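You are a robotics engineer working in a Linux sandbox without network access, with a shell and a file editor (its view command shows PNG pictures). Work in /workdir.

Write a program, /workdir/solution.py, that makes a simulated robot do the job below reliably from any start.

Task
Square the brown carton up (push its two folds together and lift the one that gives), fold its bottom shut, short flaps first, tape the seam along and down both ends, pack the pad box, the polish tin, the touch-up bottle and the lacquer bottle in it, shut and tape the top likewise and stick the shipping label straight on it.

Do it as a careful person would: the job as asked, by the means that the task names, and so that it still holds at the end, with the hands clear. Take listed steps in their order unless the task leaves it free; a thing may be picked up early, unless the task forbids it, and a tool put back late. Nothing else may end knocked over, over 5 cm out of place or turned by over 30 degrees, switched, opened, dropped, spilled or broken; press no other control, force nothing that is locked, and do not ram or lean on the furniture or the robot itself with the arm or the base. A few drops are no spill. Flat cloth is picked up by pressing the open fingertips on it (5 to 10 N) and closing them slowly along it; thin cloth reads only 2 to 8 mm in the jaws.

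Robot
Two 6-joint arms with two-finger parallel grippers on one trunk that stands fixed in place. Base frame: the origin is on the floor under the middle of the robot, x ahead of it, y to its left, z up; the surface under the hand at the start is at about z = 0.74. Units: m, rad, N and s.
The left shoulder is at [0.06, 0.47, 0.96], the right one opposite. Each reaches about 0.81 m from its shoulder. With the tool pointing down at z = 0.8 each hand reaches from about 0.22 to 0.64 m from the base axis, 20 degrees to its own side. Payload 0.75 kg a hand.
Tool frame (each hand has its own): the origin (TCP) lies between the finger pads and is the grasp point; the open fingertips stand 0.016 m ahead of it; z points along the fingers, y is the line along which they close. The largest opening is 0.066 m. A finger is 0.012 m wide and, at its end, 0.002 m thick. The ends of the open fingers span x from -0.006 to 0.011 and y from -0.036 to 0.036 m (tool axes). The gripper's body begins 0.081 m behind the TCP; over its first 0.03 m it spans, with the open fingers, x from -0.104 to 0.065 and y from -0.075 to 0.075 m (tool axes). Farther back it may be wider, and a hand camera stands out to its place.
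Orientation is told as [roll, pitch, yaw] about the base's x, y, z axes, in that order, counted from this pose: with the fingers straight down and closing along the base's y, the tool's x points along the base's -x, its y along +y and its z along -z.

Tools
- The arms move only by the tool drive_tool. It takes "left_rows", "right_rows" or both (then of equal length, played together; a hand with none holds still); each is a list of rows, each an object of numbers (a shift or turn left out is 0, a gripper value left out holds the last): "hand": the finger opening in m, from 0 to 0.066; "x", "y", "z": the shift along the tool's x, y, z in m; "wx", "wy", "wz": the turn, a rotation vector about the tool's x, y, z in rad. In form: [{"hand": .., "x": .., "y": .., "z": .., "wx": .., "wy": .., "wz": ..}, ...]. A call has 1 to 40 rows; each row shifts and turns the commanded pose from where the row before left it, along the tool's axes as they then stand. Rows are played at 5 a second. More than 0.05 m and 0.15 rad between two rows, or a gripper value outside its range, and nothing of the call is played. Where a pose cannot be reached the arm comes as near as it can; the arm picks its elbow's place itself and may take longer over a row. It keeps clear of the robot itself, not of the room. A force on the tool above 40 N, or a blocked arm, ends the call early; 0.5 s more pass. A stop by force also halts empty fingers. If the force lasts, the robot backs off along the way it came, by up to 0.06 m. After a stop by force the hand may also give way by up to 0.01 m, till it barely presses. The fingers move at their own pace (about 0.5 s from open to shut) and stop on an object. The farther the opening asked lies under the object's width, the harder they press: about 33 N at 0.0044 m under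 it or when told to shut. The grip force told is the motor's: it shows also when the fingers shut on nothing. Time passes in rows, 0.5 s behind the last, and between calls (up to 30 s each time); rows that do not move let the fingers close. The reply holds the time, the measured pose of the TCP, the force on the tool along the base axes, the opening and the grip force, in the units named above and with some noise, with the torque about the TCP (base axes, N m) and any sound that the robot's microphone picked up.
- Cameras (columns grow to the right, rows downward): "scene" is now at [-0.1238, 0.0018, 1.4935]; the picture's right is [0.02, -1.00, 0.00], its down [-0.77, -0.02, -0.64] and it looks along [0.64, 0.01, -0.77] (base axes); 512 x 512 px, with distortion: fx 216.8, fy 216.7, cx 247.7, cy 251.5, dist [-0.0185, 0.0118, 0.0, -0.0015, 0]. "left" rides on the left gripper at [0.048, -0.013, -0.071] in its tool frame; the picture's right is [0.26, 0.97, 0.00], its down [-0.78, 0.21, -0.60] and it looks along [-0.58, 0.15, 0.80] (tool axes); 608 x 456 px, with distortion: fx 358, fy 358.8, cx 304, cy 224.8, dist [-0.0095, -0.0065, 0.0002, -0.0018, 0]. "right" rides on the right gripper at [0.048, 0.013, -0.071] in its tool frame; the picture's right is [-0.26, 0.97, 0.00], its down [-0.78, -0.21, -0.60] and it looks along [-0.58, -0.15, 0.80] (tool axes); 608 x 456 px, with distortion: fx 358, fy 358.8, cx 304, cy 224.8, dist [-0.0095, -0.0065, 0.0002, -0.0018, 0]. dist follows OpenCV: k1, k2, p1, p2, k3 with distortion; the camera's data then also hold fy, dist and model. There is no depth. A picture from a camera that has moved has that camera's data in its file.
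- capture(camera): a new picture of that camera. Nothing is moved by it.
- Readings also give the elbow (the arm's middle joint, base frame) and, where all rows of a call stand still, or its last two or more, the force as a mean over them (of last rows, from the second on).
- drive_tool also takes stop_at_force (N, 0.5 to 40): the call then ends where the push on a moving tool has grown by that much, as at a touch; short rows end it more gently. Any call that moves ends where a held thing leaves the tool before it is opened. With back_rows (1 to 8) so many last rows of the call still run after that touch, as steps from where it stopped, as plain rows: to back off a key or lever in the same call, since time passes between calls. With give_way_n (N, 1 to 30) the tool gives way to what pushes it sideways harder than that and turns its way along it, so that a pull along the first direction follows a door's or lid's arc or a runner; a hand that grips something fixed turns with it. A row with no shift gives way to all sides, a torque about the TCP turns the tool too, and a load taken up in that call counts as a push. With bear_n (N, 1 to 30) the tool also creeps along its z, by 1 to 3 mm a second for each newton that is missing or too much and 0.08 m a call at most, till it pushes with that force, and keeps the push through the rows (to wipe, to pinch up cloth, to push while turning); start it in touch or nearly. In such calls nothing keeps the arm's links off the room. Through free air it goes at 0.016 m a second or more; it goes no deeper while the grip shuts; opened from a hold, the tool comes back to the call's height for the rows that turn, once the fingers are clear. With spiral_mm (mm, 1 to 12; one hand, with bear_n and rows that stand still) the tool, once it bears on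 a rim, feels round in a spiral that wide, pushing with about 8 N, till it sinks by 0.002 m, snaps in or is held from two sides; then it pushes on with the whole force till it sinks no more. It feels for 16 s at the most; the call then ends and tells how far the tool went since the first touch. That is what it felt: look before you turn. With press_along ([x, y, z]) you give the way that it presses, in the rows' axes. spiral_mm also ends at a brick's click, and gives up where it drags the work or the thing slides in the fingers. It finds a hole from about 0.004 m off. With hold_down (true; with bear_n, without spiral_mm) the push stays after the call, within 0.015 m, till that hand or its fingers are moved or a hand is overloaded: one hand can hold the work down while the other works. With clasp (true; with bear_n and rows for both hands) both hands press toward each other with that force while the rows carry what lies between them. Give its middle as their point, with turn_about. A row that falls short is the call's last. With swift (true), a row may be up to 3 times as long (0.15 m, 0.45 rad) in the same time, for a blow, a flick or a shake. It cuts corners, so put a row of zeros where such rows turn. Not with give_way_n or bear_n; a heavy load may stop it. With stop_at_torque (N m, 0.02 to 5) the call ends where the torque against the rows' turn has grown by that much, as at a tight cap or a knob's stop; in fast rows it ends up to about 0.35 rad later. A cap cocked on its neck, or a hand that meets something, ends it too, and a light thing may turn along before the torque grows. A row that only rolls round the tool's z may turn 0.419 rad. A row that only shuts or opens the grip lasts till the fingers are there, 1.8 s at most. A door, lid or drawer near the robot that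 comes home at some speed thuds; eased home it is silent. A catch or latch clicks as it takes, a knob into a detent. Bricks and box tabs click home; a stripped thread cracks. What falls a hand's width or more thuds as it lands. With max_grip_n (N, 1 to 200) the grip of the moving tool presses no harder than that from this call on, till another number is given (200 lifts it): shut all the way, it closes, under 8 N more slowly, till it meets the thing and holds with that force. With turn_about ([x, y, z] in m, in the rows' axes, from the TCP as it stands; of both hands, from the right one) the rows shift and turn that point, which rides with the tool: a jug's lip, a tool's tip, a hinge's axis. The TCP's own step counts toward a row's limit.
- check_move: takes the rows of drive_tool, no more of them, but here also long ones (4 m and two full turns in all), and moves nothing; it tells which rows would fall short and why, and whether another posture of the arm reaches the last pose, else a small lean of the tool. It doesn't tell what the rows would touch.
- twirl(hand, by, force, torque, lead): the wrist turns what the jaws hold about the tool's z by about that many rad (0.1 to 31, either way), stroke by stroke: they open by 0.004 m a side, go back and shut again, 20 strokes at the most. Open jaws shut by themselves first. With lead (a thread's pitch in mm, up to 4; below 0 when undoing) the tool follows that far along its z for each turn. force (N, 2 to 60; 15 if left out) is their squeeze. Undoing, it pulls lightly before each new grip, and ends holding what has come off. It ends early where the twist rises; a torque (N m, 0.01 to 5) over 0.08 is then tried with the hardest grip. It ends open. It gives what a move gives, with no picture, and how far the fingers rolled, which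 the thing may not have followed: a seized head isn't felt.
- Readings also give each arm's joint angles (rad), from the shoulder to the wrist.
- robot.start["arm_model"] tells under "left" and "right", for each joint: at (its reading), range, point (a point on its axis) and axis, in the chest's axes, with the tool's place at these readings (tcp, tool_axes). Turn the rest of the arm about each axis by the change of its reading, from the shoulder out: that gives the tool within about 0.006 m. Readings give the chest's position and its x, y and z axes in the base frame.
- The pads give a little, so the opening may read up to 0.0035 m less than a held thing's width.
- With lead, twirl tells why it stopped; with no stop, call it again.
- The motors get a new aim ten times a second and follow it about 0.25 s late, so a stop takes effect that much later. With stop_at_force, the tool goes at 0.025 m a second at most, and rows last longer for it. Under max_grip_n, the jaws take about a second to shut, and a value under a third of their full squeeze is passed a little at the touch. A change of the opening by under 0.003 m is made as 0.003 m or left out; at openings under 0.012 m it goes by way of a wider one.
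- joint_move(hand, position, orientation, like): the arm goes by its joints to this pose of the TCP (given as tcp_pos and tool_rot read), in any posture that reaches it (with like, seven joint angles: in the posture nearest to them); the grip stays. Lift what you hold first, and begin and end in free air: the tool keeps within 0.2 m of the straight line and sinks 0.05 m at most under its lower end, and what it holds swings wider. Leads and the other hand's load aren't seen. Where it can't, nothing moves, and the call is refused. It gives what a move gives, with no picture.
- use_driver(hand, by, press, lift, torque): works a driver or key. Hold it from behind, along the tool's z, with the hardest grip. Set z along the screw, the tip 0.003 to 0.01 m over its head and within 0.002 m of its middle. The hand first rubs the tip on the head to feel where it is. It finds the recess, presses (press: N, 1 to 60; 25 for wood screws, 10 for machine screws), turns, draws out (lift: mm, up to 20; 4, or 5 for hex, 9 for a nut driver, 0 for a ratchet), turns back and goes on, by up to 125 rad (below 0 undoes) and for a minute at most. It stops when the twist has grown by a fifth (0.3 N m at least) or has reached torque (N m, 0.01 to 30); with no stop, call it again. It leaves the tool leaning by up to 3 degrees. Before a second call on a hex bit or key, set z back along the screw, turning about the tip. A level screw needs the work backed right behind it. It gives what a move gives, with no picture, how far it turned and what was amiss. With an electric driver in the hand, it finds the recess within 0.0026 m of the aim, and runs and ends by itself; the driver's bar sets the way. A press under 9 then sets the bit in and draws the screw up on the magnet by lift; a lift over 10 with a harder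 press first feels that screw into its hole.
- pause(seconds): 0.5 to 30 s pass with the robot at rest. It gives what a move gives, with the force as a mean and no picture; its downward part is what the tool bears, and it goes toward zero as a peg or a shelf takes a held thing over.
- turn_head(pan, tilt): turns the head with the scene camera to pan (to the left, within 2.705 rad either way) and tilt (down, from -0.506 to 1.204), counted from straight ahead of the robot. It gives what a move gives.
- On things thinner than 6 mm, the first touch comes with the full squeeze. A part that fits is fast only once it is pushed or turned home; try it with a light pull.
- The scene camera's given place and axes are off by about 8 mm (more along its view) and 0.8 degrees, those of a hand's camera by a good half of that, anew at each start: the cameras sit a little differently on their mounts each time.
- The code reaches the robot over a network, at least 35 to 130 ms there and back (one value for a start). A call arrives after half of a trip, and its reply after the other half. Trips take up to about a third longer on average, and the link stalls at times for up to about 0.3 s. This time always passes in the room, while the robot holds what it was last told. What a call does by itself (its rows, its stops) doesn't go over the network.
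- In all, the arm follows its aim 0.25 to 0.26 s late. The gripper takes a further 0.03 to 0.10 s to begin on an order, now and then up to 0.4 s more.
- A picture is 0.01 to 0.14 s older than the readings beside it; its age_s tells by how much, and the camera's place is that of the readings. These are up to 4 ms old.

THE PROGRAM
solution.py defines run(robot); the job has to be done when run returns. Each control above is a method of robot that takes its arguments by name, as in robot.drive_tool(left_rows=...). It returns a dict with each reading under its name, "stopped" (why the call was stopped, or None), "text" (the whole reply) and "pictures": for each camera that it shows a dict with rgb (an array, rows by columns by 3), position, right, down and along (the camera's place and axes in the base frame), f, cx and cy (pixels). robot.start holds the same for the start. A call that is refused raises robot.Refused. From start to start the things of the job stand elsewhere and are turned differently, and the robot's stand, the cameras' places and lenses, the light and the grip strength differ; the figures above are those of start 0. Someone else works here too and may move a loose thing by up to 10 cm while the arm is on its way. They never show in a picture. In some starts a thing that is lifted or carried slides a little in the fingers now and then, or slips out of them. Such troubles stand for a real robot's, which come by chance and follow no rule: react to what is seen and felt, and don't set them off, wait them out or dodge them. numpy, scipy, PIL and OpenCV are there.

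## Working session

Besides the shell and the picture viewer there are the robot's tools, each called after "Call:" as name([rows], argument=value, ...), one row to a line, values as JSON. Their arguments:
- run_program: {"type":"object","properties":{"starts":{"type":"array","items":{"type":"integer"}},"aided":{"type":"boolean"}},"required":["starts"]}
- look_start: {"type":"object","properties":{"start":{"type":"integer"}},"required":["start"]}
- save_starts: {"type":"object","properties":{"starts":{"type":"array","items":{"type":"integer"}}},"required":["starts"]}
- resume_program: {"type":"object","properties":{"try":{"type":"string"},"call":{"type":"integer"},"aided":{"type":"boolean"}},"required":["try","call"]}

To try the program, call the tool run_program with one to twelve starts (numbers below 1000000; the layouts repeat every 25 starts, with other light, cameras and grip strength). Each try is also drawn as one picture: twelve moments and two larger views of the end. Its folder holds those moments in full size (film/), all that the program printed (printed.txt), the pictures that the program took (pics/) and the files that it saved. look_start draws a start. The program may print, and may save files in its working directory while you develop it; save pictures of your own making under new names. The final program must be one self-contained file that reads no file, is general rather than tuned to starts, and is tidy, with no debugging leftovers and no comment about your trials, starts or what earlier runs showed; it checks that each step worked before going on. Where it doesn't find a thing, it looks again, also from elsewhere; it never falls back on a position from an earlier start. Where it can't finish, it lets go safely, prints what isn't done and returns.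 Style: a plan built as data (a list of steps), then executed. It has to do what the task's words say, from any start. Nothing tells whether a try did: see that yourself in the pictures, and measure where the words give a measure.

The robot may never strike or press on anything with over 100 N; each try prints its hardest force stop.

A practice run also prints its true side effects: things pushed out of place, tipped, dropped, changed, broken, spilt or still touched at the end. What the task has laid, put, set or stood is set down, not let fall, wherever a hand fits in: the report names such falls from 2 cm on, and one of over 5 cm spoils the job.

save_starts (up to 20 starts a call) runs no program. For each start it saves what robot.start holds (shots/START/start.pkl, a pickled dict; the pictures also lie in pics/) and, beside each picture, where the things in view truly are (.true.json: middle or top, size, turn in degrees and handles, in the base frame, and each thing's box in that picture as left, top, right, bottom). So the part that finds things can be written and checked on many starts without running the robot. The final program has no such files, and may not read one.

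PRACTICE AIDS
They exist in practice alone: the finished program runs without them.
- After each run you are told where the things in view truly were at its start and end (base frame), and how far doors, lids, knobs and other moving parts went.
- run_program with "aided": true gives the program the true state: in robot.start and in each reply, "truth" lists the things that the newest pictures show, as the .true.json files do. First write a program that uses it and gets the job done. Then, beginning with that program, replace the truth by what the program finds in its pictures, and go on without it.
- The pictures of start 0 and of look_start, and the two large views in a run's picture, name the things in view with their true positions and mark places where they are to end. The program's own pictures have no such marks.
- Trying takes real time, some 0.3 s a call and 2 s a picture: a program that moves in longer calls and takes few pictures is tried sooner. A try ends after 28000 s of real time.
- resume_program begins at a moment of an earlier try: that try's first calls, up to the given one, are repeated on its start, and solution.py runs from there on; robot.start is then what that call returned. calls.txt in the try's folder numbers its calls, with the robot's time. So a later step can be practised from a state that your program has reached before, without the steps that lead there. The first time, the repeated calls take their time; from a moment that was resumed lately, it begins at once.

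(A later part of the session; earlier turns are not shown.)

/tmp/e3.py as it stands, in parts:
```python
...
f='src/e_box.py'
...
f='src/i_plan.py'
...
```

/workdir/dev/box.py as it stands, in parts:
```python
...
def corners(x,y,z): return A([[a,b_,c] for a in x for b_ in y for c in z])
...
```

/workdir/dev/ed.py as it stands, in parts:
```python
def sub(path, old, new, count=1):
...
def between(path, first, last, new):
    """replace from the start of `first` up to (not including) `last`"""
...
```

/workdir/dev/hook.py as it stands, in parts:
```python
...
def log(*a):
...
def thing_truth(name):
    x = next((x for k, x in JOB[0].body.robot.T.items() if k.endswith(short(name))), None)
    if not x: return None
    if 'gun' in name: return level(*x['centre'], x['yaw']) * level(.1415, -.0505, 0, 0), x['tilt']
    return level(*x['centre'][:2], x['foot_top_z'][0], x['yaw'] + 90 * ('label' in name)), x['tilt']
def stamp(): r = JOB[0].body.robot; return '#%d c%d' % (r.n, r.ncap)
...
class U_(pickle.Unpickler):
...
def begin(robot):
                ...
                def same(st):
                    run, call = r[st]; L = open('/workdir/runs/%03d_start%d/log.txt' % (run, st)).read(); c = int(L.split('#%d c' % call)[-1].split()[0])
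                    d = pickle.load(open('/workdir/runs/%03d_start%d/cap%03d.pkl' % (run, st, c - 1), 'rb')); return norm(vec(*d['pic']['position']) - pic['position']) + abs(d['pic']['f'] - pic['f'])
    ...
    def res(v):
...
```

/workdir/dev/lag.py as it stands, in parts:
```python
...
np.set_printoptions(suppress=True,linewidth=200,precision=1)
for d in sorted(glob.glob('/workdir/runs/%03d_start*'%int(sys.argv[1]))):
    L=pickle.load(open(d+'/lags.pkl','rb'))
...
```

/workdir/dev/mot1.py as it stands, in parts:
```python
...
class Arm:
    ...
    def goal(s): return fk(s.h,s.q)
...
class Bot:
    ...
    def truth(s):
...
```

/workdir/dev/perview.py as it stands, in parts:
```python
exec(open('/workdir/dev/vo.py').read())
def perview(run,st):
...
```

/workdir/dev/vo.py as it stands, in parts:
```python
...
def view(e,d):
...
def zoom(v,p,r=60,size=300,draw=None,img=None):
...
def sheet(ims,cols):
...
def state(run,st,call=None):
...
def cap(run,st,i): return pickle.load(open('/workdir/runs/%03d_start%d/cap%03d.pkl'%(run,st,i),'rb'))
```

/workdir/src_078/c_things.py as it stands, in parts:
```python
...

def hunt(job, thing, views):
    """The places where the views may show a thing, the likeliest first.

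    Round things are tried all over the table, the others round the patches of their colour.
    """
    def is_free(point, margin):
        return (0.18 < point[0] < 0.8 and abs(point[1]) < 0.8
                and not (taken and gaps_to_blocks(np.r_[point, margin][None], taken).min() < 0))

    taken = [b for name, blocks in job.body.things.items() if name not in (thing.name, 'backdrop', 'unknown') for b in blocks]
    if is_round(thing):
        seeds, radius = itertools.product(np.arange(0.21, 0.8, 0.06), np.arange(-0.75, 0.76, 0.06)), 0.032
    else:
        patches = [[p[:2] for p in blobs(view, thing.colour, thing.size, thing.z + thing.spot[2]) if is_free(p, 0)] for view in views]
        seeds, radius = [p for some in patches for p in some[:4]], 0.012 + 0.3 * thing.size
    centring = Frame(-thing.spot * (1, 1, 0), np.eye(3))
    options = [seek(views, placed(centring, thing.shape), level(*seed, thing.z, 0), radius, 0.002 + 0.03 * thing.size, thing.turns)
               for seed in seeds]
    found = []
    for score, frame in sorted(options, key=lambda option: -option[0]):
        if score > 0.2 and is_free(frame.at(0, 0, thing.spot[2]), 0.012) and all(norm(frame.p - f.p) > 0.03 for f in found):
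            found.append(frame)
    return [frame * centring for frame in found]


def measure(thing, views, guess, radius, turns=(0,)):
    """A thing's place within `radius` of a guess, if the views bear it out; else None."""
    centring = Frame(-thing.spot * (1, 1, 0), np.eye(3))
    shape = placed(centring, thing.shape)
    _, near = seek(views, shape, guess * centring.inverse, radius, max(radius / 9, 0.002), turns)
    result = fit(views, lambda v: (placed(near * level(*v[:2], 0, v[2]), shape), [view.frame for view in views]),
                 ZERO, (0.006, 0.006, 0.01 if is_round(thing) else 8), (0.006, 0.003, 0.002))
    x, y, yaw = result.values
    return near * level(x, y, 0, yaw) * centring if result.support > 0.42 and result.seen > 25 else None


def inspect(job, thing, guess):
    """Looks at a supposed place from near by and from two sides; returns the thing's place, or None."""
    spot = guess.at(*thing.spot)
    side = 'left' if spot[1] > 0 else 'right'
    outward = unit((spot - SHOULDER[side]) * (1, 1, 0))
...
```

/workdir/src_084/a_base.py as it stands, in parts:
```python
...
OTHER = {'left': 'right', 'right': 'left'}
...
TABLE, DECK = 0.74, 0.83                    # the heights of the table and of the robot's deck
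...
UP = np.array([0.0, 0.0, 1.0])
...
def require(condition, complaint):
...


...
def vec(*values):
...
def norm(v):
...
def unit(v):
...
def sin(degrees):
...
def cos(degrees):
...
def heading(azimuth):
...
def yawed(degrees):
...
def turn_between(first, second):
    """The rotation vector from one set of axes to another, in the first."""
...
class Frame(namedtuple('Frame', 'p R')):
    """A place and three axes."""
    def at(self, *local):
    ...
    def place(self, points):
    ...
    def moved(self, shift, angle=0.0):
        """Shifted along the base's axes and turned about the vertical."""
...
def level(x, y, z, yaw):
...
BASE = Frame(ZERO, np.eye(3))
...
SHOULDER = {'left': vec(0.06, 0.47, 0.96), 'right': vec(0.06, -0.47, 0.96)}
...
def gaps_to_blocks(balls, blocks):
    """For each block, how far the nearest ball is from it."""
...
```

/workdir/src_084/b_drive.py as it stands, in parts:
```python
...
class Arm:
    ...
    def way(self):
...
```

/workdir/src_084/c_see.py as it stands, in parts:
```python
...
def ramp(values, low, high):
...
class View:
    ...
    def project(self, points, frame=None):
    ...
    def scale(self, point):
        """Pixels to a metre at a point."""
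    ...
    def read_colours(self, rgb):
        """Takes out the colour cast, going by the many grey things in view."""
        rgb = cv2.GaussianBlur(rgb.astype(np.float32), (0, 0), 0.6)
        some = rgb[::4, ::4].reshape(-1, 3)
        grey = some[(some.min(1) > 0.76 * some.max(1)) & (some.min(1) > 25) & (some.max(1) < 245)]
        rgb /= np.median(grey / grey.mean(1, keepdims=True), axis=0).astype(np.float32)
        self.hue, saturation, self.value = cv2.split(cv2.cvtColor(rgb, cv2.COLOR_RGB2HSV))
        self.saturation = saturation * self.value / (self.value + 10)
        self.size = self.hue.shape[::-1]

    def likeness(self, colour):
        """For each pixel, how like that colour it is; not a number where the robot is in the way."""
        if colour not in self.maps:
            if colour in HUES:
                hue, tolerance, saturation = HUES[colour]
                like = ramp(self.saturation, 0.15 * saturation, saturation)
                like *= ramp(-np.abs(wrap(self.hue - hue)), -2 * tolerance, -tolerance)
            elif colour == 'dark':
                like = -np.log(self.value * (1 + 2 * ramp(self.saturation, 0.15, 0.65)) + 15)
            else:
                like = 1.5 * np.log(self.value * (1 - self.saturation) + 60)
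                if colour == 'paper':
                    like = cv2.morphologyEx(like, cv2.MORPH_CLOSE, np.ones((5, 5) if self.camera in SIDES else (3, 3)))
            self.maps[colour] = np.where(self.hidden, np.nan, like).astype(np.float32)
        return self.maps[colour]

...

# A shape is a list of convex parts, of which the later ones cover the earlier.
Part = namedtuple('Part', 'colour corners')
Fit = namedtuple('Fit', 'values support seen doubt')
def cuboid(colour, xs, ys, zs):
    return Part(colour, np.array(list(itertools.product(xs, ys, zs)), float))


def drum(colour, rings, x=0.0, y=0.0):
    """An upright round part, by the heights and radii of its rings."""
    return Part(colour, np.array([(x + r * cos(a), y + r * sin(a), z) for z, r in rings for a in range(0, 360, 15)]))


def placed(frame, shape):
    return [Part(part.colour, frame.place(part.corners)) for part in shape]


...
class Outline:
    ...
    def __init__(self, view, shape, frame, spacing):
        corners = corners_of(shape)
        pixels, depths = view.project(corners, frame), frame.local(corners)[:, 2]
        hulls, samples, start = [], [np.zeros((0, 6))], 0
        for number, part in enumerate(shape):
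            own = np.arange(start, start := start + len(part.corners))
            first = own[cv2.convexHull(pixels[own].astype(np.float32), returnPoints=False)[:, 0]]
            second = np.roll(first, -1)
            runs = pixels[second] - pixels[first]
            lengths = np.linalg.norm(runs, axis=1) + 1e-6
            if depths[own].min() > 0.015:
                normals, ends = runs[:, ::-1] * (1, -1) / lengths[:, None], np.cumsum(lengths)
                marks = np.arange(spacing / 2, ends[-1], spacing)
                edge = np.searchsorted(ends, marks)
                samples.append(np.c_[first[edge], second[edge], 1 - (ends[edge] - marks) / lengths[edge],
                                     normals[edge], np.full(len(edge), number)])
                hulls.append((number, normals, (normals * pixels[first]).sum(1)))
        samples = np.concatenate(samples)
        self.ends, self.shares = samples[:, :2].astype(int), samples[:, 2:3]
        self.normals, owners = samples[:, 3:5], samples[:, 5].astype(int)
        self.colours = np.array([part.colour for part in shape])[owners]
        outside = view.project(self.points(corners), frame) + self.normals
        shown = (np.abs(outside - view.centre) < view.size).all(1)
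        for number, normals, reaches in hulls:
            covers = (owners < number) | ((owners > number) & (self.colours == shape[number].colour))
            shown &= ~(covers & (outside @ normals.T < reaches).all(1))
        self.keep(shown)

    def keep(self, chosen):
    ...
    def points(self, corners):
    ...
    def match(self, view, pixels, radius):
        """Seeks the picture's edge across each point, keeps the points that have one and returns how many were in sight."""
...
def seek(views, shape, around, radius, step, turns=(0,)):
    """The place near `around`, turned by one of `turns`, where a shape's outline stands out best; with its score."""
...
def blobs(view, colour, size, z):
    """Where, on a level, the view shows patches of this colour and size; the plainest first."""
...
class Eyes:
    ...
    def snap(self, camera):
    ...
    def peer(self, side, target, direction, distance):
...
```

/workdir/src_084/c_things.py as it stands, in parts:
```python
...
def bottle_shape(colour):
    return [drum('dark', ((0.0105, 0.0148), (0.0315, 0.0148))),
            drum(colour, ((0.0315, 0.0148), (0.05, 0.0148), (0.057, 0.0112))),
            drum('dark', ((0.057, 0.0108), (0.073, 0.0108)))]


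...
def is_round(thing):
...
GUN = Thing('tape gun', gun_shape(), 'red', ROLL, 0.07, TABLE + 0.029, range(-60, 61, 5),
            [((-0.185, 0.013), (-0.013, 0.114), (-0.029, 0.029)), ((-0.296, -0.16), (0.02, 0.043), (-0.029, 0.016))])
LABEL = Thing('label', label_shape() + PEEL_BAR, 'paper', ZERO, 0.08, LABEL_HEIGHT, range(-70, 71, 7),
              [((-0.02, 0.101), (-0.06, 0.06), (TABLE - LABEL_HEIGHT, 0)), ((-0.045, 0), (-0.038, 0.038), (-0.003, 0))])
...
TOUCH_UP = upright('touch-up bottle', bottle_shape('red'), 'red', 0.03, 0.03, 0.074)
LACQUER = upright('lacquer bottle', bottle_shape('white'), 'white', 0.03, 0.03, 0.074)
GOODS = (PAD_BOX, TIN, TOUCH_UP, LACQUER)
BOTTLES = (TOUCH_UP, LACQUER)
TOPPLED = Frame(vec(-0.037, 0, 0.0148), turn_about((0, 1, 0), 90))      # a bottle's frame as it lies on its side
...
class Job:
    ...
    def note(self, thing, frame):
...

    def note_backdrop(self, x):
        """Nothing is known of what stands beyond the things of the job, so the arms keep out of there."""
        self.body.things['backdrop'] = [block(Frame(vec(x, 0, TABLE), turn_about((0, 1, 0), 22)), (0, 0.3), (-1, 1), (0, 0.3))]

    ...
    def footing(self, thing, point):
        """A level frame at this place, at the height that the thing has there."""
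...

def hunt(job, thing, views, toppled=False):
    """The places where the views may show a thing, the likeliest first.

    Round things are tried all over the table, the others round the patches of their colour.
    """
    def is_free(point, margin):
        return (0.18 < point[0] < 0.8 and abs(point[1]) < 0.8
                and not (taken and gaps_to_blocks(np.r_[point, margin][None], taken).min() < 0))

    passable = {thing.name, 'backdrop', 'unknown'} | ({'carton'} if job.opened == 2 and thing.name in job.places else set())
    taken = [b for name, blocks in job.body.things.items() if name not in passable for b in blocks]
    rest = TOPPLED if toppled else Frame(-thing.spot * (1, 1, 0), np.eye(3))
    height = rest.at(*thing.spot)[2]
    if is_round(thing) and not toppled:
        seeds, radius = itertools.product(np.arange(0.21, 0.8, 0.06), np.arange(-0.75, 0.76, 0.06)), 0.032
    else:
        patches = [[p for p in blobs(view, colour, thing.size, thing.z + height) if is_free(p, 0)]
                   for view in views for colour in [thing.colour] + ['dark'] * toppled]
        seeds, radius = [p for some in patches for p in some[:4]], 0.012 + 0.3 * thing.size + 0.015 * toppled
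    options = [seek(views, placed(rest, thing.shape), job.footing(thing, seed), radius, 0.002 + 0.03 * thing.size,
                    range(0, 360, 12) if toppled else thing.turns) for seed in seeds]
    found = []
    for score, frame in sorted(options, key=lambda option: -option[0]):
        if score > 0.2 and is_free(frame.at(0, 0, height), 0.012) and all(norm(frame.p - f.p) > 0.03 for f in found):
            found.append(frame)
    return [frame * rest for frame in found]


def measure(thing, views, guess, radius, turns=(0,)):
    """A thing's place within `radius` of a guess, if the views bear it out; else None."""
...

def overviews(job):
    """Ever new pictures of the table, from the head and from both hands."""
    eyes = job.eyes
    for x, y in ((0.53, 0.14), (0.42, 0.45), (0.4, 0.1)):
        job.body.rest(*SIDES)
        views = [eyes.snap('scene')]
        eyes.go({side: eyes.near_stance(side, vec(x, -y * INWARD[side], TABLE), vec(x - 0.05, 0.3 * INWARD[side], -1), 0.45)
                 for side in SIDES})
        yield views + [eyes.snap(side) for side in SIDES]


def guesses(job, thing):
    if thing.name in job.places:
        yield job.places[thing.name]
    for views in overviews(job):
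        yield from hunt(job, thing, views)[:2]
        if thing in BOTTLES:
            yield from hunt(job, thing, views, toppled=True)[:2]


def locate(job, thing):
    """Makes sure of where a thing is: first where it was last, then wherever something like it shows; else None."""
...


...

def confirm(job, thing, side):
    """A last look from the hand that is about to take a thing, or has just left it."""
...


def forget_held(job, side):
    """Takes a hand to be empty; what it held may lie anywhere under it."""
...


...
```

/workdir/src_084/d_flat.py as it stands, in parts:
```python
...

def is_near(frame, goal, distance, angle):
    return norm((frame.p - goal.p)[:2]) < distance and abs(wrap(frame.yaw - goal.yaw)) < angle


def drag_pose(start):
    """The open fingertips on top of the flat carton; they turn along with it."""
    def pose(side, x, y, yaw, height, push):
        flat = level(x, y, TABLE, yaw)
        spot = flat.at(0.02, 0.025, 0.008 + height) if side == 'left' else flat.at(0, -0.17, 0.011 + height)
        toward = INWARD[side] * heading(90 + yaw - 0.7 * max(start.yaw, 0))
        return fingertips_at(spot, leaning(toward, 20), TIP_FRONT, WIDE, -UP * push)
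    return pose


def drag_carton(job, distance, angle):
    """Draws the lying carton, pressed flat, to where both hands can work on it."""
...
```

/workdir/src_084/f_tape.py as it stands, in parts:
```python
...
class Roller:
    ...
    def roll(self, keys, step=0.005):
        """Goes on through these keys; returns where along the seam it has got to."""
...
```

View /tmp/m.png

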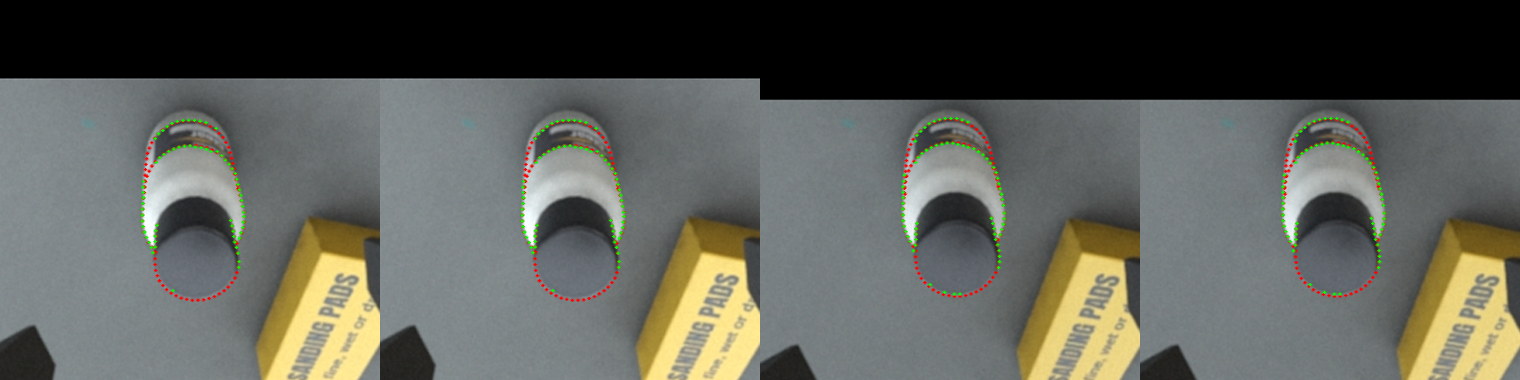

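```bash
cd /workdir && export OMP_NUM_THREADS=1 OPENBLAS_NUM_THREADS=1 && cat > dev/evalgoods.py <<'E'
# support of goods at true places and beside them, over recorded confirm/inspect pictures
exec(open('dev/vo.py').read())
_fit=fit; L=[None]
def fit(*a,**k): L[0]=_fit(*a,**k); return L[0]
rng=np.random.default_rng(0); res={}
for d in sorted(glob.glob('/workdir/runs/%s_start*'%sys.argv[1])):
    run,st=int(sys.argv[1]),int(d.split('start')[1]); job=state(run,st,140)[0]
    if not job.carton: continue
    import re
    for l in open(d+'/log.txt'):
        m=re.match(r'\s+meas #(\d+) c(\d+) (\w+)<(\w+) ([a-z -]+) sup (\S+) seen (\d+) (\((.*?)\) y(\S+) err|None guess off \((.*?)\))',l)
        if not m: continue
        name=m[5]; th=next((g for g in GOODS if g.name==name),None)
        if not th or m[3] not in('confirm','inspect') or 'tilt 0' not in l: continue
        c=int(m[2]); vs=[view(job.eyes,cap(run,st,i)) for i in range(c-(2 if m[3]=='inspect' else 1),c)]
        if m[9]: f=level(*(vec(*map(int,m[9].split()))/1000),float(m[10]))
        else:
            off=vec(*map(int,m[11].split()))/1000
            if norm(off)>.015: continue
            t=vs[-1].truth.get(name.replace(' ','_')) or next(v for k,v in vs[-1].truth.items() if k.endswith(name.replace(' ','_'))); f=level(*(vec(*t['centre'][:2],t['foot_top_z'][0])+off),t['yaw'])
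        rad=.008 if m[3]=='confirm' else .025
        r=measure(th,vs,f,rad,(0,) if m[3]=='confirm' else th.turns); good=L[0].support; e=norm(r.p-f.p) if r else -1
        bad=[]
        for k in range(3):
            g=f.moved(heading(rng.uniform(0,360))*(rad*1.45+rng.uniform(.008,.04))); r=measure(th,vs,g,rad); bad.append(L[0].support if L[0].seen>25 and not(r and norm(r.p-f.p)<.004) else 0)
        res.setdefault((name,m[3]),[]).append((good,float(m[6]),max(bad),e,st,c))
for k,v in res.items():
    a=np.array(v); o=a[a[:,0].argsort()]
    print(k,len(a),'new min/med %.2f %.2f old %.2f %.2f | false max %.2f p90 %.2f | err max %.4f'%(a[:,0].min(),np.median(a[:,0]),a[:,1].min(),np.median(a[:,1]),a[:,2].max(),np.percentile(a[:,2],90),a[:,3].max()),[(round(x[0],2),int(x[4]),int(x[5])-1) for x in o[:3].tolist()])
E
python - <<'E'
exec(open('dev/ed.py').read())
sub('src/c_see.py','''# A shape is a list of convex parts, of which the later ones cover the earlier.
Part = namedtuple('Part', 'colour corners')''','''# A shape is a list of convex parts. The nearer ones cover the farther, and flat ones lie on top of all others.
Part = namedtuple('Part', 'colour corners is_flat', defaults=(False,))''')
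sub('src/c_see.py','''    return Part(colour, np.array(list(itertools.product(xs, ys, zs)), float))''','''    return Part(colour, np.array(list(itertools.product(xs, ys, zs)), float), len(zs) == 1)''')
sub('src/c_see.py','''    return Part(colour, np.array([(x + r * cos(a), y + r * sin(a), z) for z, r in rings for a in range(0, 360, 15)]))''','''    corners = [(x + r * cos(a), y + r * sin(a), z) for z, r in rings for a in range(0, 360, 15)]
    return Part(colour, np.array(corners), len(rings) == 1)''')
sub('src/c_see.py','''[Part(part.colour, frame.place(part.corners)) for part in shape]''','''[part._replace(corners=frame.place(part.corners)) for part in shape]''')
between('src/c_see.py','''        hulls, samples, start = [], [np.zeros((0, 6))], 0''','''        self.keep(shown)''','''        hulls, samples, starts = [], [np.zeros((0, 6))], np.cumsum([0] + [len(part.corners) for part in shape])
        order = sorted(range(len(shape)), key=lambda n: (shape[n].is_flat, -norm(shape[n].corners.mean(0) - frame.p)))
        for layer, number in enumerate(order):
            own = np.arange(starts[number], starts[number + 1])
            first = own[cv2.convexHull(pixels[own].astype(np.float32), returnPoints=False)[:, 0]]
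            second = np.roll(first, -1)
            runs = pixels[second] - pixels[first]
            lengths = np.linalg.norm(runs, axis=1) + 1e-6
            if depths[own].min() > 0.015:
                normals, ends = runs[:, ::-1] * (1, -1) / lengths[:, None], np.cumsum(lengths)
                marks = np.arange(spacing / 2, ends[-1], spacing)
                edge = np.searchsorted(ends, marks)
                samples.append(np.c_[first[edge], second[edge], 1 - (ends[edge] - marks) / lengths[edge],
                                     normals[edge], np.full(len(edge), layer)])
                hulls.append((layer, normals, (normals * pixels[first]).sum(1)))
        samples, colours = np.concatenate(samples), np.array([shape[number].colour for number in order] + [''])
        self.ends, self.shares = samples[:, :2].astype(int), samples[:, 2:3]
        self.normals, layers = samples[:, 3:5], samples[:, 5].astype(int)
        self.colours = colours[layers]
        outside, beside = view.project(self.points(corners), frame) + self.normals, np.full(len(layers), -1)
        for layer, normals, reaches in hulls:
            beside[(outside @ normals.T < reaches).all(1)] = layer
        self.keep((beside < layers) & (colours[beside] != self.colours) & (np.abs(outside - view.centre) < view.size).all(1))''')
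sub('src/c_things.py','''    return [drum('dark', ((0.0105, 0.0148), (0.0315, 0.0148))),''','''    return [drum(colour, ((0, 0.0135), (0.002, 0.0148), (0.0105, 0.0148))),
            drum('dark', ((0.0105, 0.0148), (0.0315, 0.0148))),''')
E
cat dev/ed.py; sed -n '/^class Outline/,/def keep/p' src/c_see.py; time python dev/evalgoods.py 084
```

```text
def sub(path, old, new, count=1):
    s = open(path).read(); assert s.count(old) >= 1, (path, old); assert count == 0 or s.count(old) == 1, ('many', path, old)
    open(path, 'w').write(s.replace(old, new))
def between(path, first, last, new):
    """replace from the start of `first` up to (not including) `last`"""
    s = open(path).read(); i = s.index(first); j = s.index(last, i + 1) if last else len(s); open(path, 'w').write(s[:i] + new + s[j:])
class Outline:
    """Points on the edges that a shape shows to a camera, each of them between two of its corners."""

    def __init__(self, view, shape, frame, spacing):
        corners = corners_of(shape)
        pixels, depths = view.project(corners, frame), frame.local(corners)[:, 2]
        hulls, samples, starts = [], [np.zeros((0, 6))], np.cumsum([0] + [len(part.corners) for part in shape])
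        order = sorted(range(len(shape)), key=lambda n: (shape[n].is_flat, -norm(shape[n].corners.mean(0) - frame.p)))
        for layer, number in enumerate(order):
            own = np.arange(starts[number], starts[number + 1])
            first = own[cv2.convexHull(pixels[own].astype(np.float32), returnPoints=False)[:, 0]]
            second = np.roll(first, -1)
            runs = pixels[second] - pixels[first]
            lengths = np.linalg.norm(runs, axis=1) + 1e-6
            if depths[own].min() > 0.015:
                normals, ends = runs[:, ::-1] * (1, -1) / lengths[:, None], np.cumsum(lengths)
                marks = np.arange(spacing / 2, ends[-1], spacing)
                edge = np.searchsorted(ends, marks)
                samples.append(np.c_[first[edge], second[edge], 1 - (ends[edge] - marks) / lengths[edge],
                                     normals[edge], np.full(len(edge), layer)])
                hulls.append((layer, normals, (normals * pixels[first]).sum(1)))
        samples, colours = np.concatenate(samples), np.array([shape[number].colour for number in order] + [''])
        self.ends, self.shares = samples[:, :2].astype(int), samples[:, 2:3]
        self.normals, layers = samples[:, 3:5], samples[:, 5].astype(int)
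        self.colours = colours[layers]
        outside, beside = view.project(self.points(corners), frame) + self.normals, np.full(len(layers), -1)
        for layer, normals, reaches in hulls:
            beside[(outside @ normals.T < reaches).all(1)] = layer
        self.keep((beside < layers) & (colours[beside] != self.colours) & (np.abs(outside - view.centre) < view.size).all(1))        self.keep(shown)

    def keep(self, chosen):Traceback (most recent call last):
  File "/workdir/dev/evalgoods.py", line 2, in <module>
    exec(open('dev/vo.py').read())
    ~~~~^^^^^^^^^^^^^^^^^^^^^^^^^^
  File "<string>", line 3, in <module>
  File "/workdir/src/c_see.py", line 178
    self.keep((beside < layers) & (colours[beside] != self.colours) & (np.abs(outside - view.centre) < view.size).all(1))        self.keep(shown)
                                                                                                                                 ^^^^
SyntaxError: invalid syntax

real	0m0.344s
user	0m0.303s
sys	0m0.040s
```

```bash
cd /workdir && export OMP_NUM_THREADS=1 OPENBLAS_NUM_THREADS=1 && sed -i 's/\.all(1))        self.keep(shown)/.all(1))/' src/c_see.py && time python dev/evalgoods.py 084
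```

```text
('polish tin', 'inspect') 24 new min/med 0.73 0.97 old 0.74 0.97 | false max 0.14 p90 0.12 | err max 0.0007 [(0.73, 4, 161), (0.84, 10, 33), (0.85, 19, 158)]
('pad box', 'inspect') 22 new min/med 0.48 0.95 old 0.48 0.94 | false max 0.47 p90 0.35 | err max 0.0006 [(0.48, 12, 33), (0.52, 12, 57), (0.54, 12, 158)]
('lacquer bottle', 'inspect') 23 new min/med 0.62 0.74 old 0.59 0.70 | false max 0.22 p90 0.16 | err max 0.0006 [(0.62, 4, 177), (0.65, 12, 182), (0.69, 4, 39)]
('touch-up bottle', 'inspect') 20 new min/med 0.68 0.75 old 0.67 0.74 | false max 0.11 p90 0.11 | err max 0.0007 [(0.68, 4, 35), (0.71, 10, 39), (0.72, 4, 169)]
('pad box', 'confirm') 33 new min/med 0.40 0.98 old 0.40 0.98 | false max 0.74 p90 0.71 | err max 0.0006 [(0.4, 8, 41), (0.45, 12, 54), (0.45, 12, 162)]
('touch-up bottle', 'confirm') 32 new min/med 0.71 0.76 old 0.68 0.79 | false max 0.46 p90 0.23 | err max 0.0009 [(0.71, 6, 167), (0.72, 14, 44), (0.72, 14, 45)]
('lacquer bottle', 'confirm') 36 new min/med 0.65 0.78 old 0.31 0.74 | false max 0.61 p90 0.30 | err max 0.0009 [(0.65, 19, 44), (0.67, 19, 45), (0.67, 21, 47)]
('polish tin', 'confirm') 31 new min/med 0.60 0.95 old 0.59 0.95 | false max 0.30 p90 0.22 | err max 0.0007 [(0.6, 23, 47), (0.61, 23, 48), (0.8, 14, 176)]
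real	0m19.965s
user	0m19.593s
sys	0m0.366s
```

```bash
cd /workdir && export OMP_NUM_THREADS=1 OPENBLAS_NUM_THREADS=1 && cat > /tmp/v1.py <<'E'
exec(open('dev/vo.py').read())
ims=[];ms=[]
for st,c in ((12,32),(12,33),(12,54),(12,57),(12,158),(12,162),(8,41)):
    job=state(84,st,140)[0]
    v=view(job.eyes,cap(84,st,c)); t=next(x for k,x in v.truth.items() if k.endswith('pad_box')); f=level(*t['centre'][:2],TABLE,t['yaw']); p=f.at(0,0,.02); s=v.scale(p)
    ims.append(zoom(v,p,r=s*.065,size=220)); ms.append(zoom(v,p,r=s*.065,size=220,img=np.nan_to_num(v.likeness('yellow'))))
    u=v.project(f.at(0,.0,.028)).astype(int); 
    w=v.rgb[max(u[1]-12,0):u[1]+12,max(u[0]-12,0):u[0]+12].reshape(-1,3); print(st,c,np.percentile(w,80,axis=0) if len(w) else 0, np.median(v.rgb.reshape(-1,3),axis=0))
sheet(ims+ms,7)
E
python /tmp/v1.py
```

```text
12 32 [255. 255. 213.] [217. 208. 190.]
12 33 [255. 255. 131.] [199. 189. 169.]
12 54 [255. 255.  85.] [197. 188. 161.]
12 57 [255. 255. 226.] [242. 233. 215.]
12 158 [255. 255. 224.] [238. 228. 211.]
12 162 [255. 255. 246.] [242. 233. 215.]
8 41 [254. 255. 220.] [162. 175. 177.]
```

View /tmp/m.png

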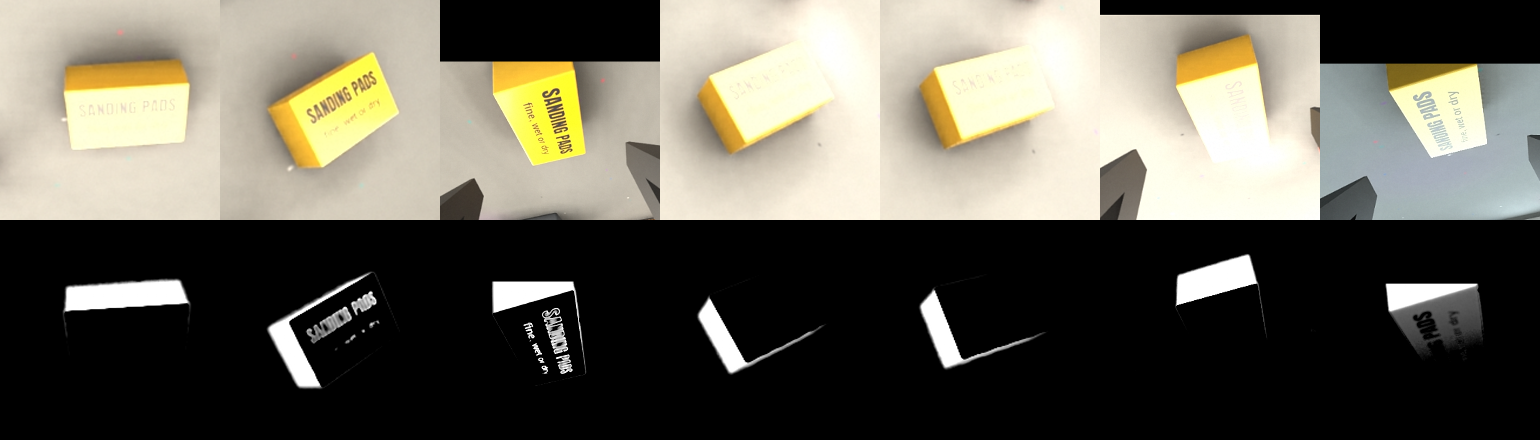

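```bash
cd /workdir && export OMP_NUM_THREADS=1 OPENBLAS_NUM_THREADS=1 && python - <<'E'
exec(open('dev/ed.py').read())
sub('src/c_see.py','''        some = rgb[::4, ::4].reshape(-1, 3)
''','''        self.glare = ramp(rgb[..., :2].min(2), 235, 253)
        some = rgb[::4, ::4].reshape(-1, 3)
''')
sub('src/c_see.py','''-2 * tolerance, -tolerance)
''','''-2 * tolerance, -tolerance)
                if colour == 'yellow':      # it is bright enough to be washed out
                    like = np.maximum(like, self.glare)
''')
E
python dev/evalgoods.py 084 | grep pad
cat > dev/evalhunt.py <<'E'
# first-survey hunts over recorded runs
exec(open('dev/vo.py').read())
import re
for run in map(int,sys.argv[1].split(',')):
  for d in sorted(glob.glob('/workdir/runs/%03d_start*'%run)):
    st=int(d.split('start')[1]); job=state(run,st,95)[0]
    m=re.search(r'hunt #(\d+) c(\d+) tape gun',open(d+'/log.txt').read())
    if not m or not job.carton: continue
    c=int(m[2]); vs=[view(job.eyes,cap(run,st,i)) for i in range(c-3,c)]; T={}
    for v in vs: T.update(v.truth)
    job.body.things={k:v for k,v in job.body.things.items() if k in('carton','backdrop','unknown')}; job.places={}; o=[]
    for th in (GUN,LABEL,*GOODS):
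        g=hunt(job,th,vs)
        if g: job.note(th,g[0])
        if th in GOODS:
            t=next(x for k,x in T.items() if k.endswith(th.name.replace(' ','_'))); o.append('%s %s'%(th.name[:3],next((i for i,f in enumerate(g) if norm(f.p[:2]-t['centre'][:2])<.025),None)))
    print(run,st,*o,flush=True)
E
time python dev/evalhunt.py 84
```

```text
('pad box', 'inspect') 22 new min/med 0.67 0.96 old 0.48 0.94 | false max 0.52 p90 0.40 | err max 0.0008 [(0.67, 4, 153), (0.78, 14, 164), (0.84, 14, 39)]
('pad box', 'confirm') 33 new min/med 0.80 0.99 old 0.40 0.98 | false max 0.73 p90 0.70 | err max 0.0027 [(0.8, 12, 162), (0.82, 19, 154), (0.86, 14, 43)]
84 10 pad 0 pol 0 tou 0 lac 0
84 12 pad 0 pol 0 tou 0 lac 0
84 14 pad 0 pol 0 tou 0 lac 0
84 15 pad 0 pol 0 tou 0 lac 0
84 19 pad 0 pol 0 tou 0 lac 0
84 20 pad 0 pol 0 tou 0 lac 0
84 21 pad 0 pol 0 tou 0 lac 0
84 23 pad 0 pol 0 tou 0 lac 0
84 3 pad 0 pol 0 tou 0 lac 0
84 4 pad 0 pol 0 tou 0 lac 0
84 6 pad 0 pol 0 tou 0 lac 0
84 8 pad 0 pol 0 tou 0 lac 0
real	1m50.798s
user	1m50.451s
sys	0m0.111s
```

```bash
cd /workdir && export OMP_NUM_THREADS=1 OPENBLAS_NUM_THREADS=1 && cat > /tmp/v2.py <<'E'
exec(open('dev/vo.py').read())
import re
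def hunt2(job,thing,views,N,toppled=True):
    def is_free(point, margin):
        return (0.2 < point[0] < 0.8 and abs(point[1]) < 0.8 and not (taken and gaps_to_blocks(np.r_[point, margin][None], taken).min() < 0))
    passable = {thing.name, 'backdrop', 'unknown'} | ({'carton'} if job.opened == 2 and thing.name in job.places else set())
    taken = [b for name, blocks in job.body.things.items() if name not in passable for b in blocks]
    rest = TOPPLED; height = rest.at(*thing.spot)[2]
    patches = [[p for p in blobs(view, colour, thing.size*.7, thing.z + height) if is_free(p, 0)] for view in views for colour in [thing.colour,'dark']]
    ranks=[next((i for i,p in enumerate(some) if norm(p[:2]-TRUE)<.04),None) for some in patches]
    seeds=[p for some in patches for p in some[:N]]
    options = [seek(views, placed(rest, thing.shape), job.footing(thing, seed), .036, 0.003, range(0, 360, 12)) for seed in seeds]
    found=[]
    for score, frame in sorted(options, key=lambda option: -option[0]):
        if all(norm(frame.p - f.p) > 0.03 for _,f in found): found.append((score,frame))
    return ranks,found
for st in (10,15):
    L=open('runs/084_start%d/log.txt'%st).read(); seen=[]
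    prev=None
    for m in re.finditer(r'(hunt|meas) #(\d+) c(\d+) (?:\S+ )?(lacquer bottle|touch-up bottle)(.*)',L):
        if m[1]!='hunt' or int(m[2])<150: continue
        c=int(m[3]); 
        if cap(84,st,c-3)['cam']!='scene' or c in seen: continue
        seen.append(c)
        if len(seen)>5: break
        th=LACQUER if 'lac' in m[4] else TOUCH_UP
        job=state(84,st,int(m[2]))[0]; vs=[view(job.eyes,cap(84,st,i)) for i in range(c-3,c)]
        TRUE=vec(*map(int,re.search(r'true \((\S+) (\S+)',m[5]).groups()))/1000
        t=time.time(); ranks,f=hunt2(job,th,vs,6)
        print(st,c,th.name[:3],ranks,['%.2f@%d'%(s,1000*norm(x.p[:2]-TRUE)) for s,x in f[:4]],'%.0fs'%(time.time()-t),flush=True)
E
python /tmp/v2.py
```

```text
10 48 tou [0, 0, 0, 44, 0, 1] ['0.64@4', '0.33@28', '0.30@653', '0.27@42'] 8s
10 60 lac [4, 31, None, None, 3, 8] ['0.43@1', '0.31@255', '0.29@630', '0.26@672'] 10s
10 71 lac [4, 33, None, None, 0, 2] ['0.46@3', '0.39@264', '0.27@699', '0.26@732'] 9s
10 82 lac [4, 31, 0, None, None, None] ['0.35@605', '0.35@677', '0.31@256', '0.31@1'] 9s
10 95 lac [4, 33, None, None, 2, 6] ['0.43@2', '0.31@265', '0.29@666', '0.28@741'] 10s
15 46 lac [0, 33, None, None, 0, 12] ['0.47@8', '0.40@622', '0.38@49', '0.32@284'] 9s
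15 57 lac [0, 41, None, None, None, None] ['0.38@13', '0.35@270', '0.30@622', '0.29@49'] 10s
15 68 lac [0, 32, 21, None, 22, None] ['0.44@13', '0.37@283', '0.33@539', '0.33@51'] 10s
15 81 lac [0, 41, None, None, 0, 9] ['0.48@8', '0.40@49', '0.33@283', '0.31@627'] 10s
15 92 lac [0, 41, None, None, 0, 9] ['0.50@8', '0.32@56', '0.30@620', '0.29@290'] 10s
```

```bash
cd /workdir && grep -H "held thing left\|has slipped\|slipped out" runs/0[78]*_start*/log.txt | grep FAIL | cut -c1-230; sed -n 23,30p runs/084_start10/log.txt | cut -c1-220; sed -n 37,43p runs/084_start10/log.txt | cut -c1-220;  sed -n 20,26p runs/084_start15/log.txt | cut -c1-220; ls runs/084_start10 | grep -v "cap\|state"; sed -n 146,160p runs/084_start10/calls.txt | cut -c1-200
```

```text
runs/078_start10/log.txt:   FAIL #211 c49 stopped in row 7 (right hand): the held thing left the tool; the commanded pose is now the measured one @ set_goods_aside>carry>carry>pick_good>follow>play>take>take
runs/081_start22/log.txt:   FAIL #198 c47 stopped in row 5 (right hand): the held thing left the tool; the commanded pose is now the measured one @ set_goods_aside>carry>carry>set_good>travel
runs/081_start22/log.txt:   FAIL #234 c55 stopped in row 8 (right hand): the held thing left the tool; the commanded pose is now the measured one @ set_goods_aside>carry>carry>set_good>travel
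runs/084_start10/log.txt:   FAIL #157 c43 stopped in row 1 (right hand): the held thing left the tool; the commanded pose is now the measured one @ set_goods_aside>carry>carry>set_good>travel
runs/084_start10/log.txt:   FAIL #222 c55 stopped in row 8 (right hand): the held thing left the tool; the commanded pose is now the measured one @ set_goods_aside>carry>carry>set_good>travel
runs/084_start15/log.txt:   FAIL #140 c41 stopped in row 4 (right hand): the held thing left the tool; the commanded pose is now the measured one @ set_goods_aside>carry>carry>set_good>travel
   carry touch-up bottle right lean 9 (576 -299 740) -> (410 -550 740)
   meas #148 c43 confirm<pick_good touch-up bottle sup 0.84 seen 104 (577 -298 740) y0 err (2 3 0) y0.0 tilt 0
   > #157 stopped in row 1 (right hand): the held thing left the tool; the commanded pose is now the measured one | travel<set_good
   FAIL #157 c43 stopped in row 1 (right hand): the held thing left the tool; the commanded pose is now the measured one @ set_goods_aside>carry>carry>set_good>travel
   LET GO #157 c43 t=272
   FAIL check #161 c43
   meas #167 c45 inspect<locate touch-up bottle sup 0.14 seen 140 None guess off (25 -45 3) tilt 90
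   hunt #174 c48 touch-up bottle (530 -227) y0 | true (551 -255 737) y26
   carry lacquer bottle right lean 9 (536 -129 740) -> (500 -610 740)
   meas #213 c55 confirm<pick_good lacquer bottle sup 0.76 seen 101 (536 -129 740) y0 err (-1 3 0) y0.0 tilt 0
   > #222 stopped in row 8 (right hand): the held thing left the tool; the commanded pose is now the measured one | travel<set_good
   FAIL #222 c55 stopped in row 8 (right hand): the held thing left the tool; the commanded pose is now the measured one @ set_goods_aside>carry>carry>set_good>travel
   LET GO #222 c55 t=378
   FAIL check #226 c55
   meas #232 c57 inspect<locate lacquer bottle sup 0.14 seen 134 None guess off (-39 -14 3) tilt 90
   carry lacquer bottle right lean 9 (488 -179 740) -> (500 -490 740)
   meas #131 c41 confirm<pick_good lacquer bottle sup 0.74 seen 96 (488 -179 740) y0 err (4 4 0) y0.0 tilt 0
   > #140 stopped in row 4 (right hand): the held thing left the tool; the commanded pose is now the measured one | travel<set_good
   FAIL #140 c41 stopped in row 4 (right hand): the held thing left the tool; the commanded pose is now the measured one @ set_goods_aside>carry>carry>set_good>travel
   LET GO #140 c41 t=246
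   FAIL check #144 c41
   meas #150 c43 inspect<locate lacquer bottle sup 0.09 seen 128 None guess off (-62 -54 5) tilt 90
calls.txt
film
film.png
lags.pkl
log.txt
pics
printed.txt
solution.py
146 257.8 s drive_tool
147 258.9 s pause
148 259.0 s capture
149 260.5 s drive_tool
150 261.4 s drive_tool
151 262.4 s drive_tool
152 263.3 s drive_tool
153 265.1 s drive_tool
154 268.2 s drive_tool
155 269.3 s pause
156 271.4 s drive_tool
157 272.4 s drive_tool
158 273.2 s joint_move
159 273.9 s joint_move
160 275.3 s drive_tool
```

```bash
cd /workdir && export OMP_NUM_THREADS=1 OPENBLAS_NUM_THREADS=1 && python - <<'E'
exec(open('dev/ed.py').read())
between('src/c_things.py','def hunt(job','def overviews(job)','''def hunt(job, thing, views):
    """The places where the views may show a thing, the likeliest first.

    Round things are tried all over the table, the others round the patches of their colour, and so are fallen bottles.
    """
    def is_free(point, margin):
        return (0.2 < point[0] < 0.8 and abs(point[1]) < 0.8
                and not (taken and gaps_to_blocks(np.r_[point, margin][None], taken).min() < 0))

    def patches(colour, size, height, count):
        each_view = ([p for p in blobs(view, colour, size, thing.z + height) if is_free(p, 0)] for view in views)
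        return [p for some in each_view for p in some[:count]]

    def tried(rest, seeds, radius, turns):
        shape, step = placed(rest, thing.shape), 0.002 + 0.03 * thing.size
        results = (seek(views, shape, job.footing(thing, seed), radius, step, turns) for seed in seeds)
        return [(score, frame * rest) for score, frame in results]

    passable = {thing.name, 'backdrop', 'unknown'} | ({'carton'} if job.opened == 2 and thing.name in job.places else set())
    taken = [b for name, blocks in job.body.things.items() if name not in passable for b in blocks]
    if is_round(thing):
        options = tried(BASE, itertools.product(np.arange(0.23, 0.8, 0.06), np.arange(-0.75, 0.76, 0.06)), 0.032, thing.turns)
    else:
        options = tried(Frame(-thing.spot * (1, 1, 0), np.eye(3)), patches(thing.colour, thing.size, thing.spot[2], 4),
                        0.012 + 0.3 * thing.size, thing.turns)
    if thing in BOTTLES and thing.name in job.places:
        seeds = [p for colour in (thing.colour, 'dark') for p in patches(colour, 0.02, TOPPLED.p[2], 6)]
        options += tried(TOPPLED, seeds, 0.036, range(0, 360, 12))
    found = []
    for score, frame in sorted(options, key=lambda option: -option[0]):
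        spot = frame.at(*thing.spot)
        if score > 0.2 and is_free(spot, 0.008) and all(norm(spot - f.at(*thing.spot)) > 0.028 for f in found):
            found.append(frame)
    return found


def measure(thing, views, guess, radius, turns=(0,)):
    """A thing's place within `radius` of a guess, if the views bear it out; else None."""
    centring, has_yaw = Frame(-thing.spot, np.eye(3)), not (is_round(thing) and guess.is_upright)
    shape = placed(centring, thing.shape)
    _, near = seek(views, shape, guess * centring.inverse, radius, max(radius / 12, 0.002), turns if has_yaw else (0,))
    result = fit(views, lambda v: (placed(near.moved(v[:3], v[3]), shape), [view.frame for view in views]),
                 np.zeros(4), (0.006, 0.006, 0.002, 8 if has_yaw else 0.01), (0.006, 0.003, 0.002))
    x, y, _, angle = result.values
    return near.moved((x, y, 0), angle) * centring if result.support > 0.42 and result.seen > 25 else None


def views_of(job, spot, distance):
    """Two pictures of a place, from either side, by the hand that is nearer to it."""
    side = 'left' if spot[1] > 0 else 'right'
    outward = unit((spot - SHOULDER[side]) * (1, 1, 0))
    if abs(job.body.arms[OTHER[side]].way.p[1] - spot[1]) < 0.3:
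        job.body.rest(OTHER[side])
    return [job.eyes.peer(side, spot, yawed(angle) @ outward * 0.7 - UP, distance) for angle in (-35, 35)]


def inspect(job, thing, guess):
    """Looks at a supposed place from near by; returns the thing's place, or None."""
    views = views_of(job, guess.at(*thing.spot), 0.2 + thing.size)
    if thing in GOODS and guess.is_upright:
        return measure(thing, views, job.footing(thing, guess.p), 0.035, thing.turns)
    return measure(thing, views, guess, 0.035, range(-21, 22, 3))


''')
between('src/c_things.py','def guesses(job','def locate(job','''def guesses(job, thing):
    if last := job.places.get(thing.name):
        yield last
        yield from hunt(job, thing, views_of(job, last.at(*thing.spot), 0.38))[:2]
    for views in overviews(job):
        yield from hunt(job, thing, views)[:3]


''')
between('src/c_things.py','def confirm(job','def forget_held','''def is_near(frame, goal, distance, angle):
    return norm((frame.p - goal.p)[:2]) < distance and math.degrees(norm(turn_between(frame.R, goal.R))) < angle


def confirm(job, thing, side):
    """A last look from the hand that is about to take a thing, or has just left it."""
    job.sure.discard(thing.name)
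    last = job.places[thing.name]
    frame = measure(thing, [job.eyes.snap(side)], last, 0.04, range(-18, 19, 6))
    require(frame and is_near(frame, last, 0.012, 10), f'the {thing.name} is not where it was')
    job.note(thing, frame)
    return frame


''')
between('src/d_flat.py','def is_near(','def drag_pose','')
E
sed -i 's/rad=.008 if/rad=.04 if/; s/else .025$/else .035/; s/(0,) if m\[3\]==.confirm. else th.turns/range(-18,19,6) if m[3]=="confirm" else th.turns/; s/rad\*1.45+rng.uniform(.008,.04)/rng.uniform(.015,.1)/; s/r=measure(th,vs,g,rad); bad.append(L\[0\].support if L\[0\].seen>25 and not(r and norm(r.p-f.p)<.004) else 0)/r=measure(th,vs,g,rad,range(-18,19,6) if m[3]=="confirm" else th.turns); bad.append(L[0].support if r and norm(r.p-f.p)>.004 and (m[3]!="confirm" or is_near(r,g,.012,10)) else 0)/' dev/evalgoods.py; time python dev/evalgoods.py 084
```

```text
('polish tin', 'inspect') 24 new min/med 0.73 0.97 old 0.74 0.97 | false max 0.00 p90 0.00 | err max 0.0007 [(0.73, 4, 161), (0.84, 10, 33), (0.85, 19, 158)]
('pad box', 'inspect') 22 new min/med 0.67 0.96 old 0.48 0.94 | false max 0.46 p90 0.39 | err max 0.0008 [(0.67, 4, 153), (0.78, 14, 164), (0.84, 14, 39)]
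('lacquer bottle', 'inspect') 23 new min/med 0.62 0.74 old 0.59 0.70 | false max 0.00 p90 0.00 | err max 0.0006 [(0.62, 4, 177), (0.65, 12, 182), (0.69, 4, 39)]
('touch-up bottle', 'inspect') 20 new min/med 0.68 0.75 old 0.67 0.74 | false max 0.00 p90 0.00 | err max 0.0007 [(0.68, 4, 35), (0.71, 10, 39), (0.72, 4, 169)]
('pad box', 'confirm') 33 new min/med 0.80 0.98 old 0.40 0.98 | false max 0.00 p90 0.00 | err max 0.0028 [(0.8, 12, 162), (0.82, 19, 154), (0.86, 19, 149)]
('touch-up bottle', 'confirm') 32 new min/med 0.71 0.76 old 0.68 0.79 | false max 0.00 p90 0.00 | err max 0.0009 [(0.71, 6, 167), (0.71, 4, 45), (0.72, 14, 44)]
('lacquer bottle', 'confirm') 36 new min/med 0.64 0.78 old 0.31 0.74 | false max 0.00 p90 0.00 | err max 0.0009 [(0.64, 19, 44), (0.67, 19, 45), (0.67, 21, 47)]
('polish tin', 'confirm') 31 new min/med 0.30 0.95 old 0.59 0.95 | false max 0.00 p90 0.00 | err max 0.0007 [(0.3, 23, 47), (0.62, 23, 48), (0.8, 14, 176)]
real	0m31.219s
user	0m30.985s
sys	0m0.331s
```

```bash
cd /workdir && export OMP_NUM_THREADS=1 OPENBLAS_NUM_THREADS=1 && cat runs/08[14]_start*/log.txt | grep " meas " | grep -v None | sed -E 's/.*c[0-9]+ (\S+) (.*) sup (\S+) seen.*/\1|\2|\3/' | awk -F'|' '{k=$1" "$2; if(!(k in m)||$3<m[k])m[k]=$3; n[k]++} END{for(k in m)print k,n[k],m[k]}' | sort; cat > /tmp/v1.py <<'E'
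exec(open('dev/vo.py').read())
ims=[];ms=[]
for st,c in ((23,47),(23,48),(4,161)):
    job=state(84,st,140)[0]
    v=view(job.eyes,cap(84,st,c)); t=next(x for k,x in v.truth.items() if k.endswith('tin')); f=level(*t['centre'][:2],TABLE,t['yaw']); p=f.at(0,0,.02); s=v.scale(p)
    ims.append(zoom(v,p,r=s*.065,size=220)); ims.append(zoom(v,p,r=s*.065,size=220,img=np.nan_to_num(v.likeness('teal'),nan=.3)))
sheet(ims,6)
E
python /tmp/v1.py
```

```text
confirm<carry lacquer bottle 25 0.65
confirm<carry pad box 25 0.53
confirm<carry polish tin 25 0.59
confirm<carry touch-up bottle 27 0.68
confirm<pick_good lacquer bottle 45 0.61
confirm<pick_good pad box 47 0.45
confirm<pick_good polish tin 46 0.59
confirm<pick_good touch-up bottle 46 0.66
confirm<take_gun tape gun 44 0.85
inspect<locate label 41 0.46
inspect<locate lacquer bottle 45 0.58
inspect<locate pad box 50 0.48
inspect<locate polish tin 48 0.65
inspect<locate tape gun 68 0.73
inspect<locate touch-up bottle 43 0.58
is_labelled<action label 15 0.80
is_packed<action lacquer bottle 18 0.59
is_packed<action pad box 18 0.80
is_packed<action polish tin 18 0.63
is_packed<action touch-up bottle 18 0.42
```

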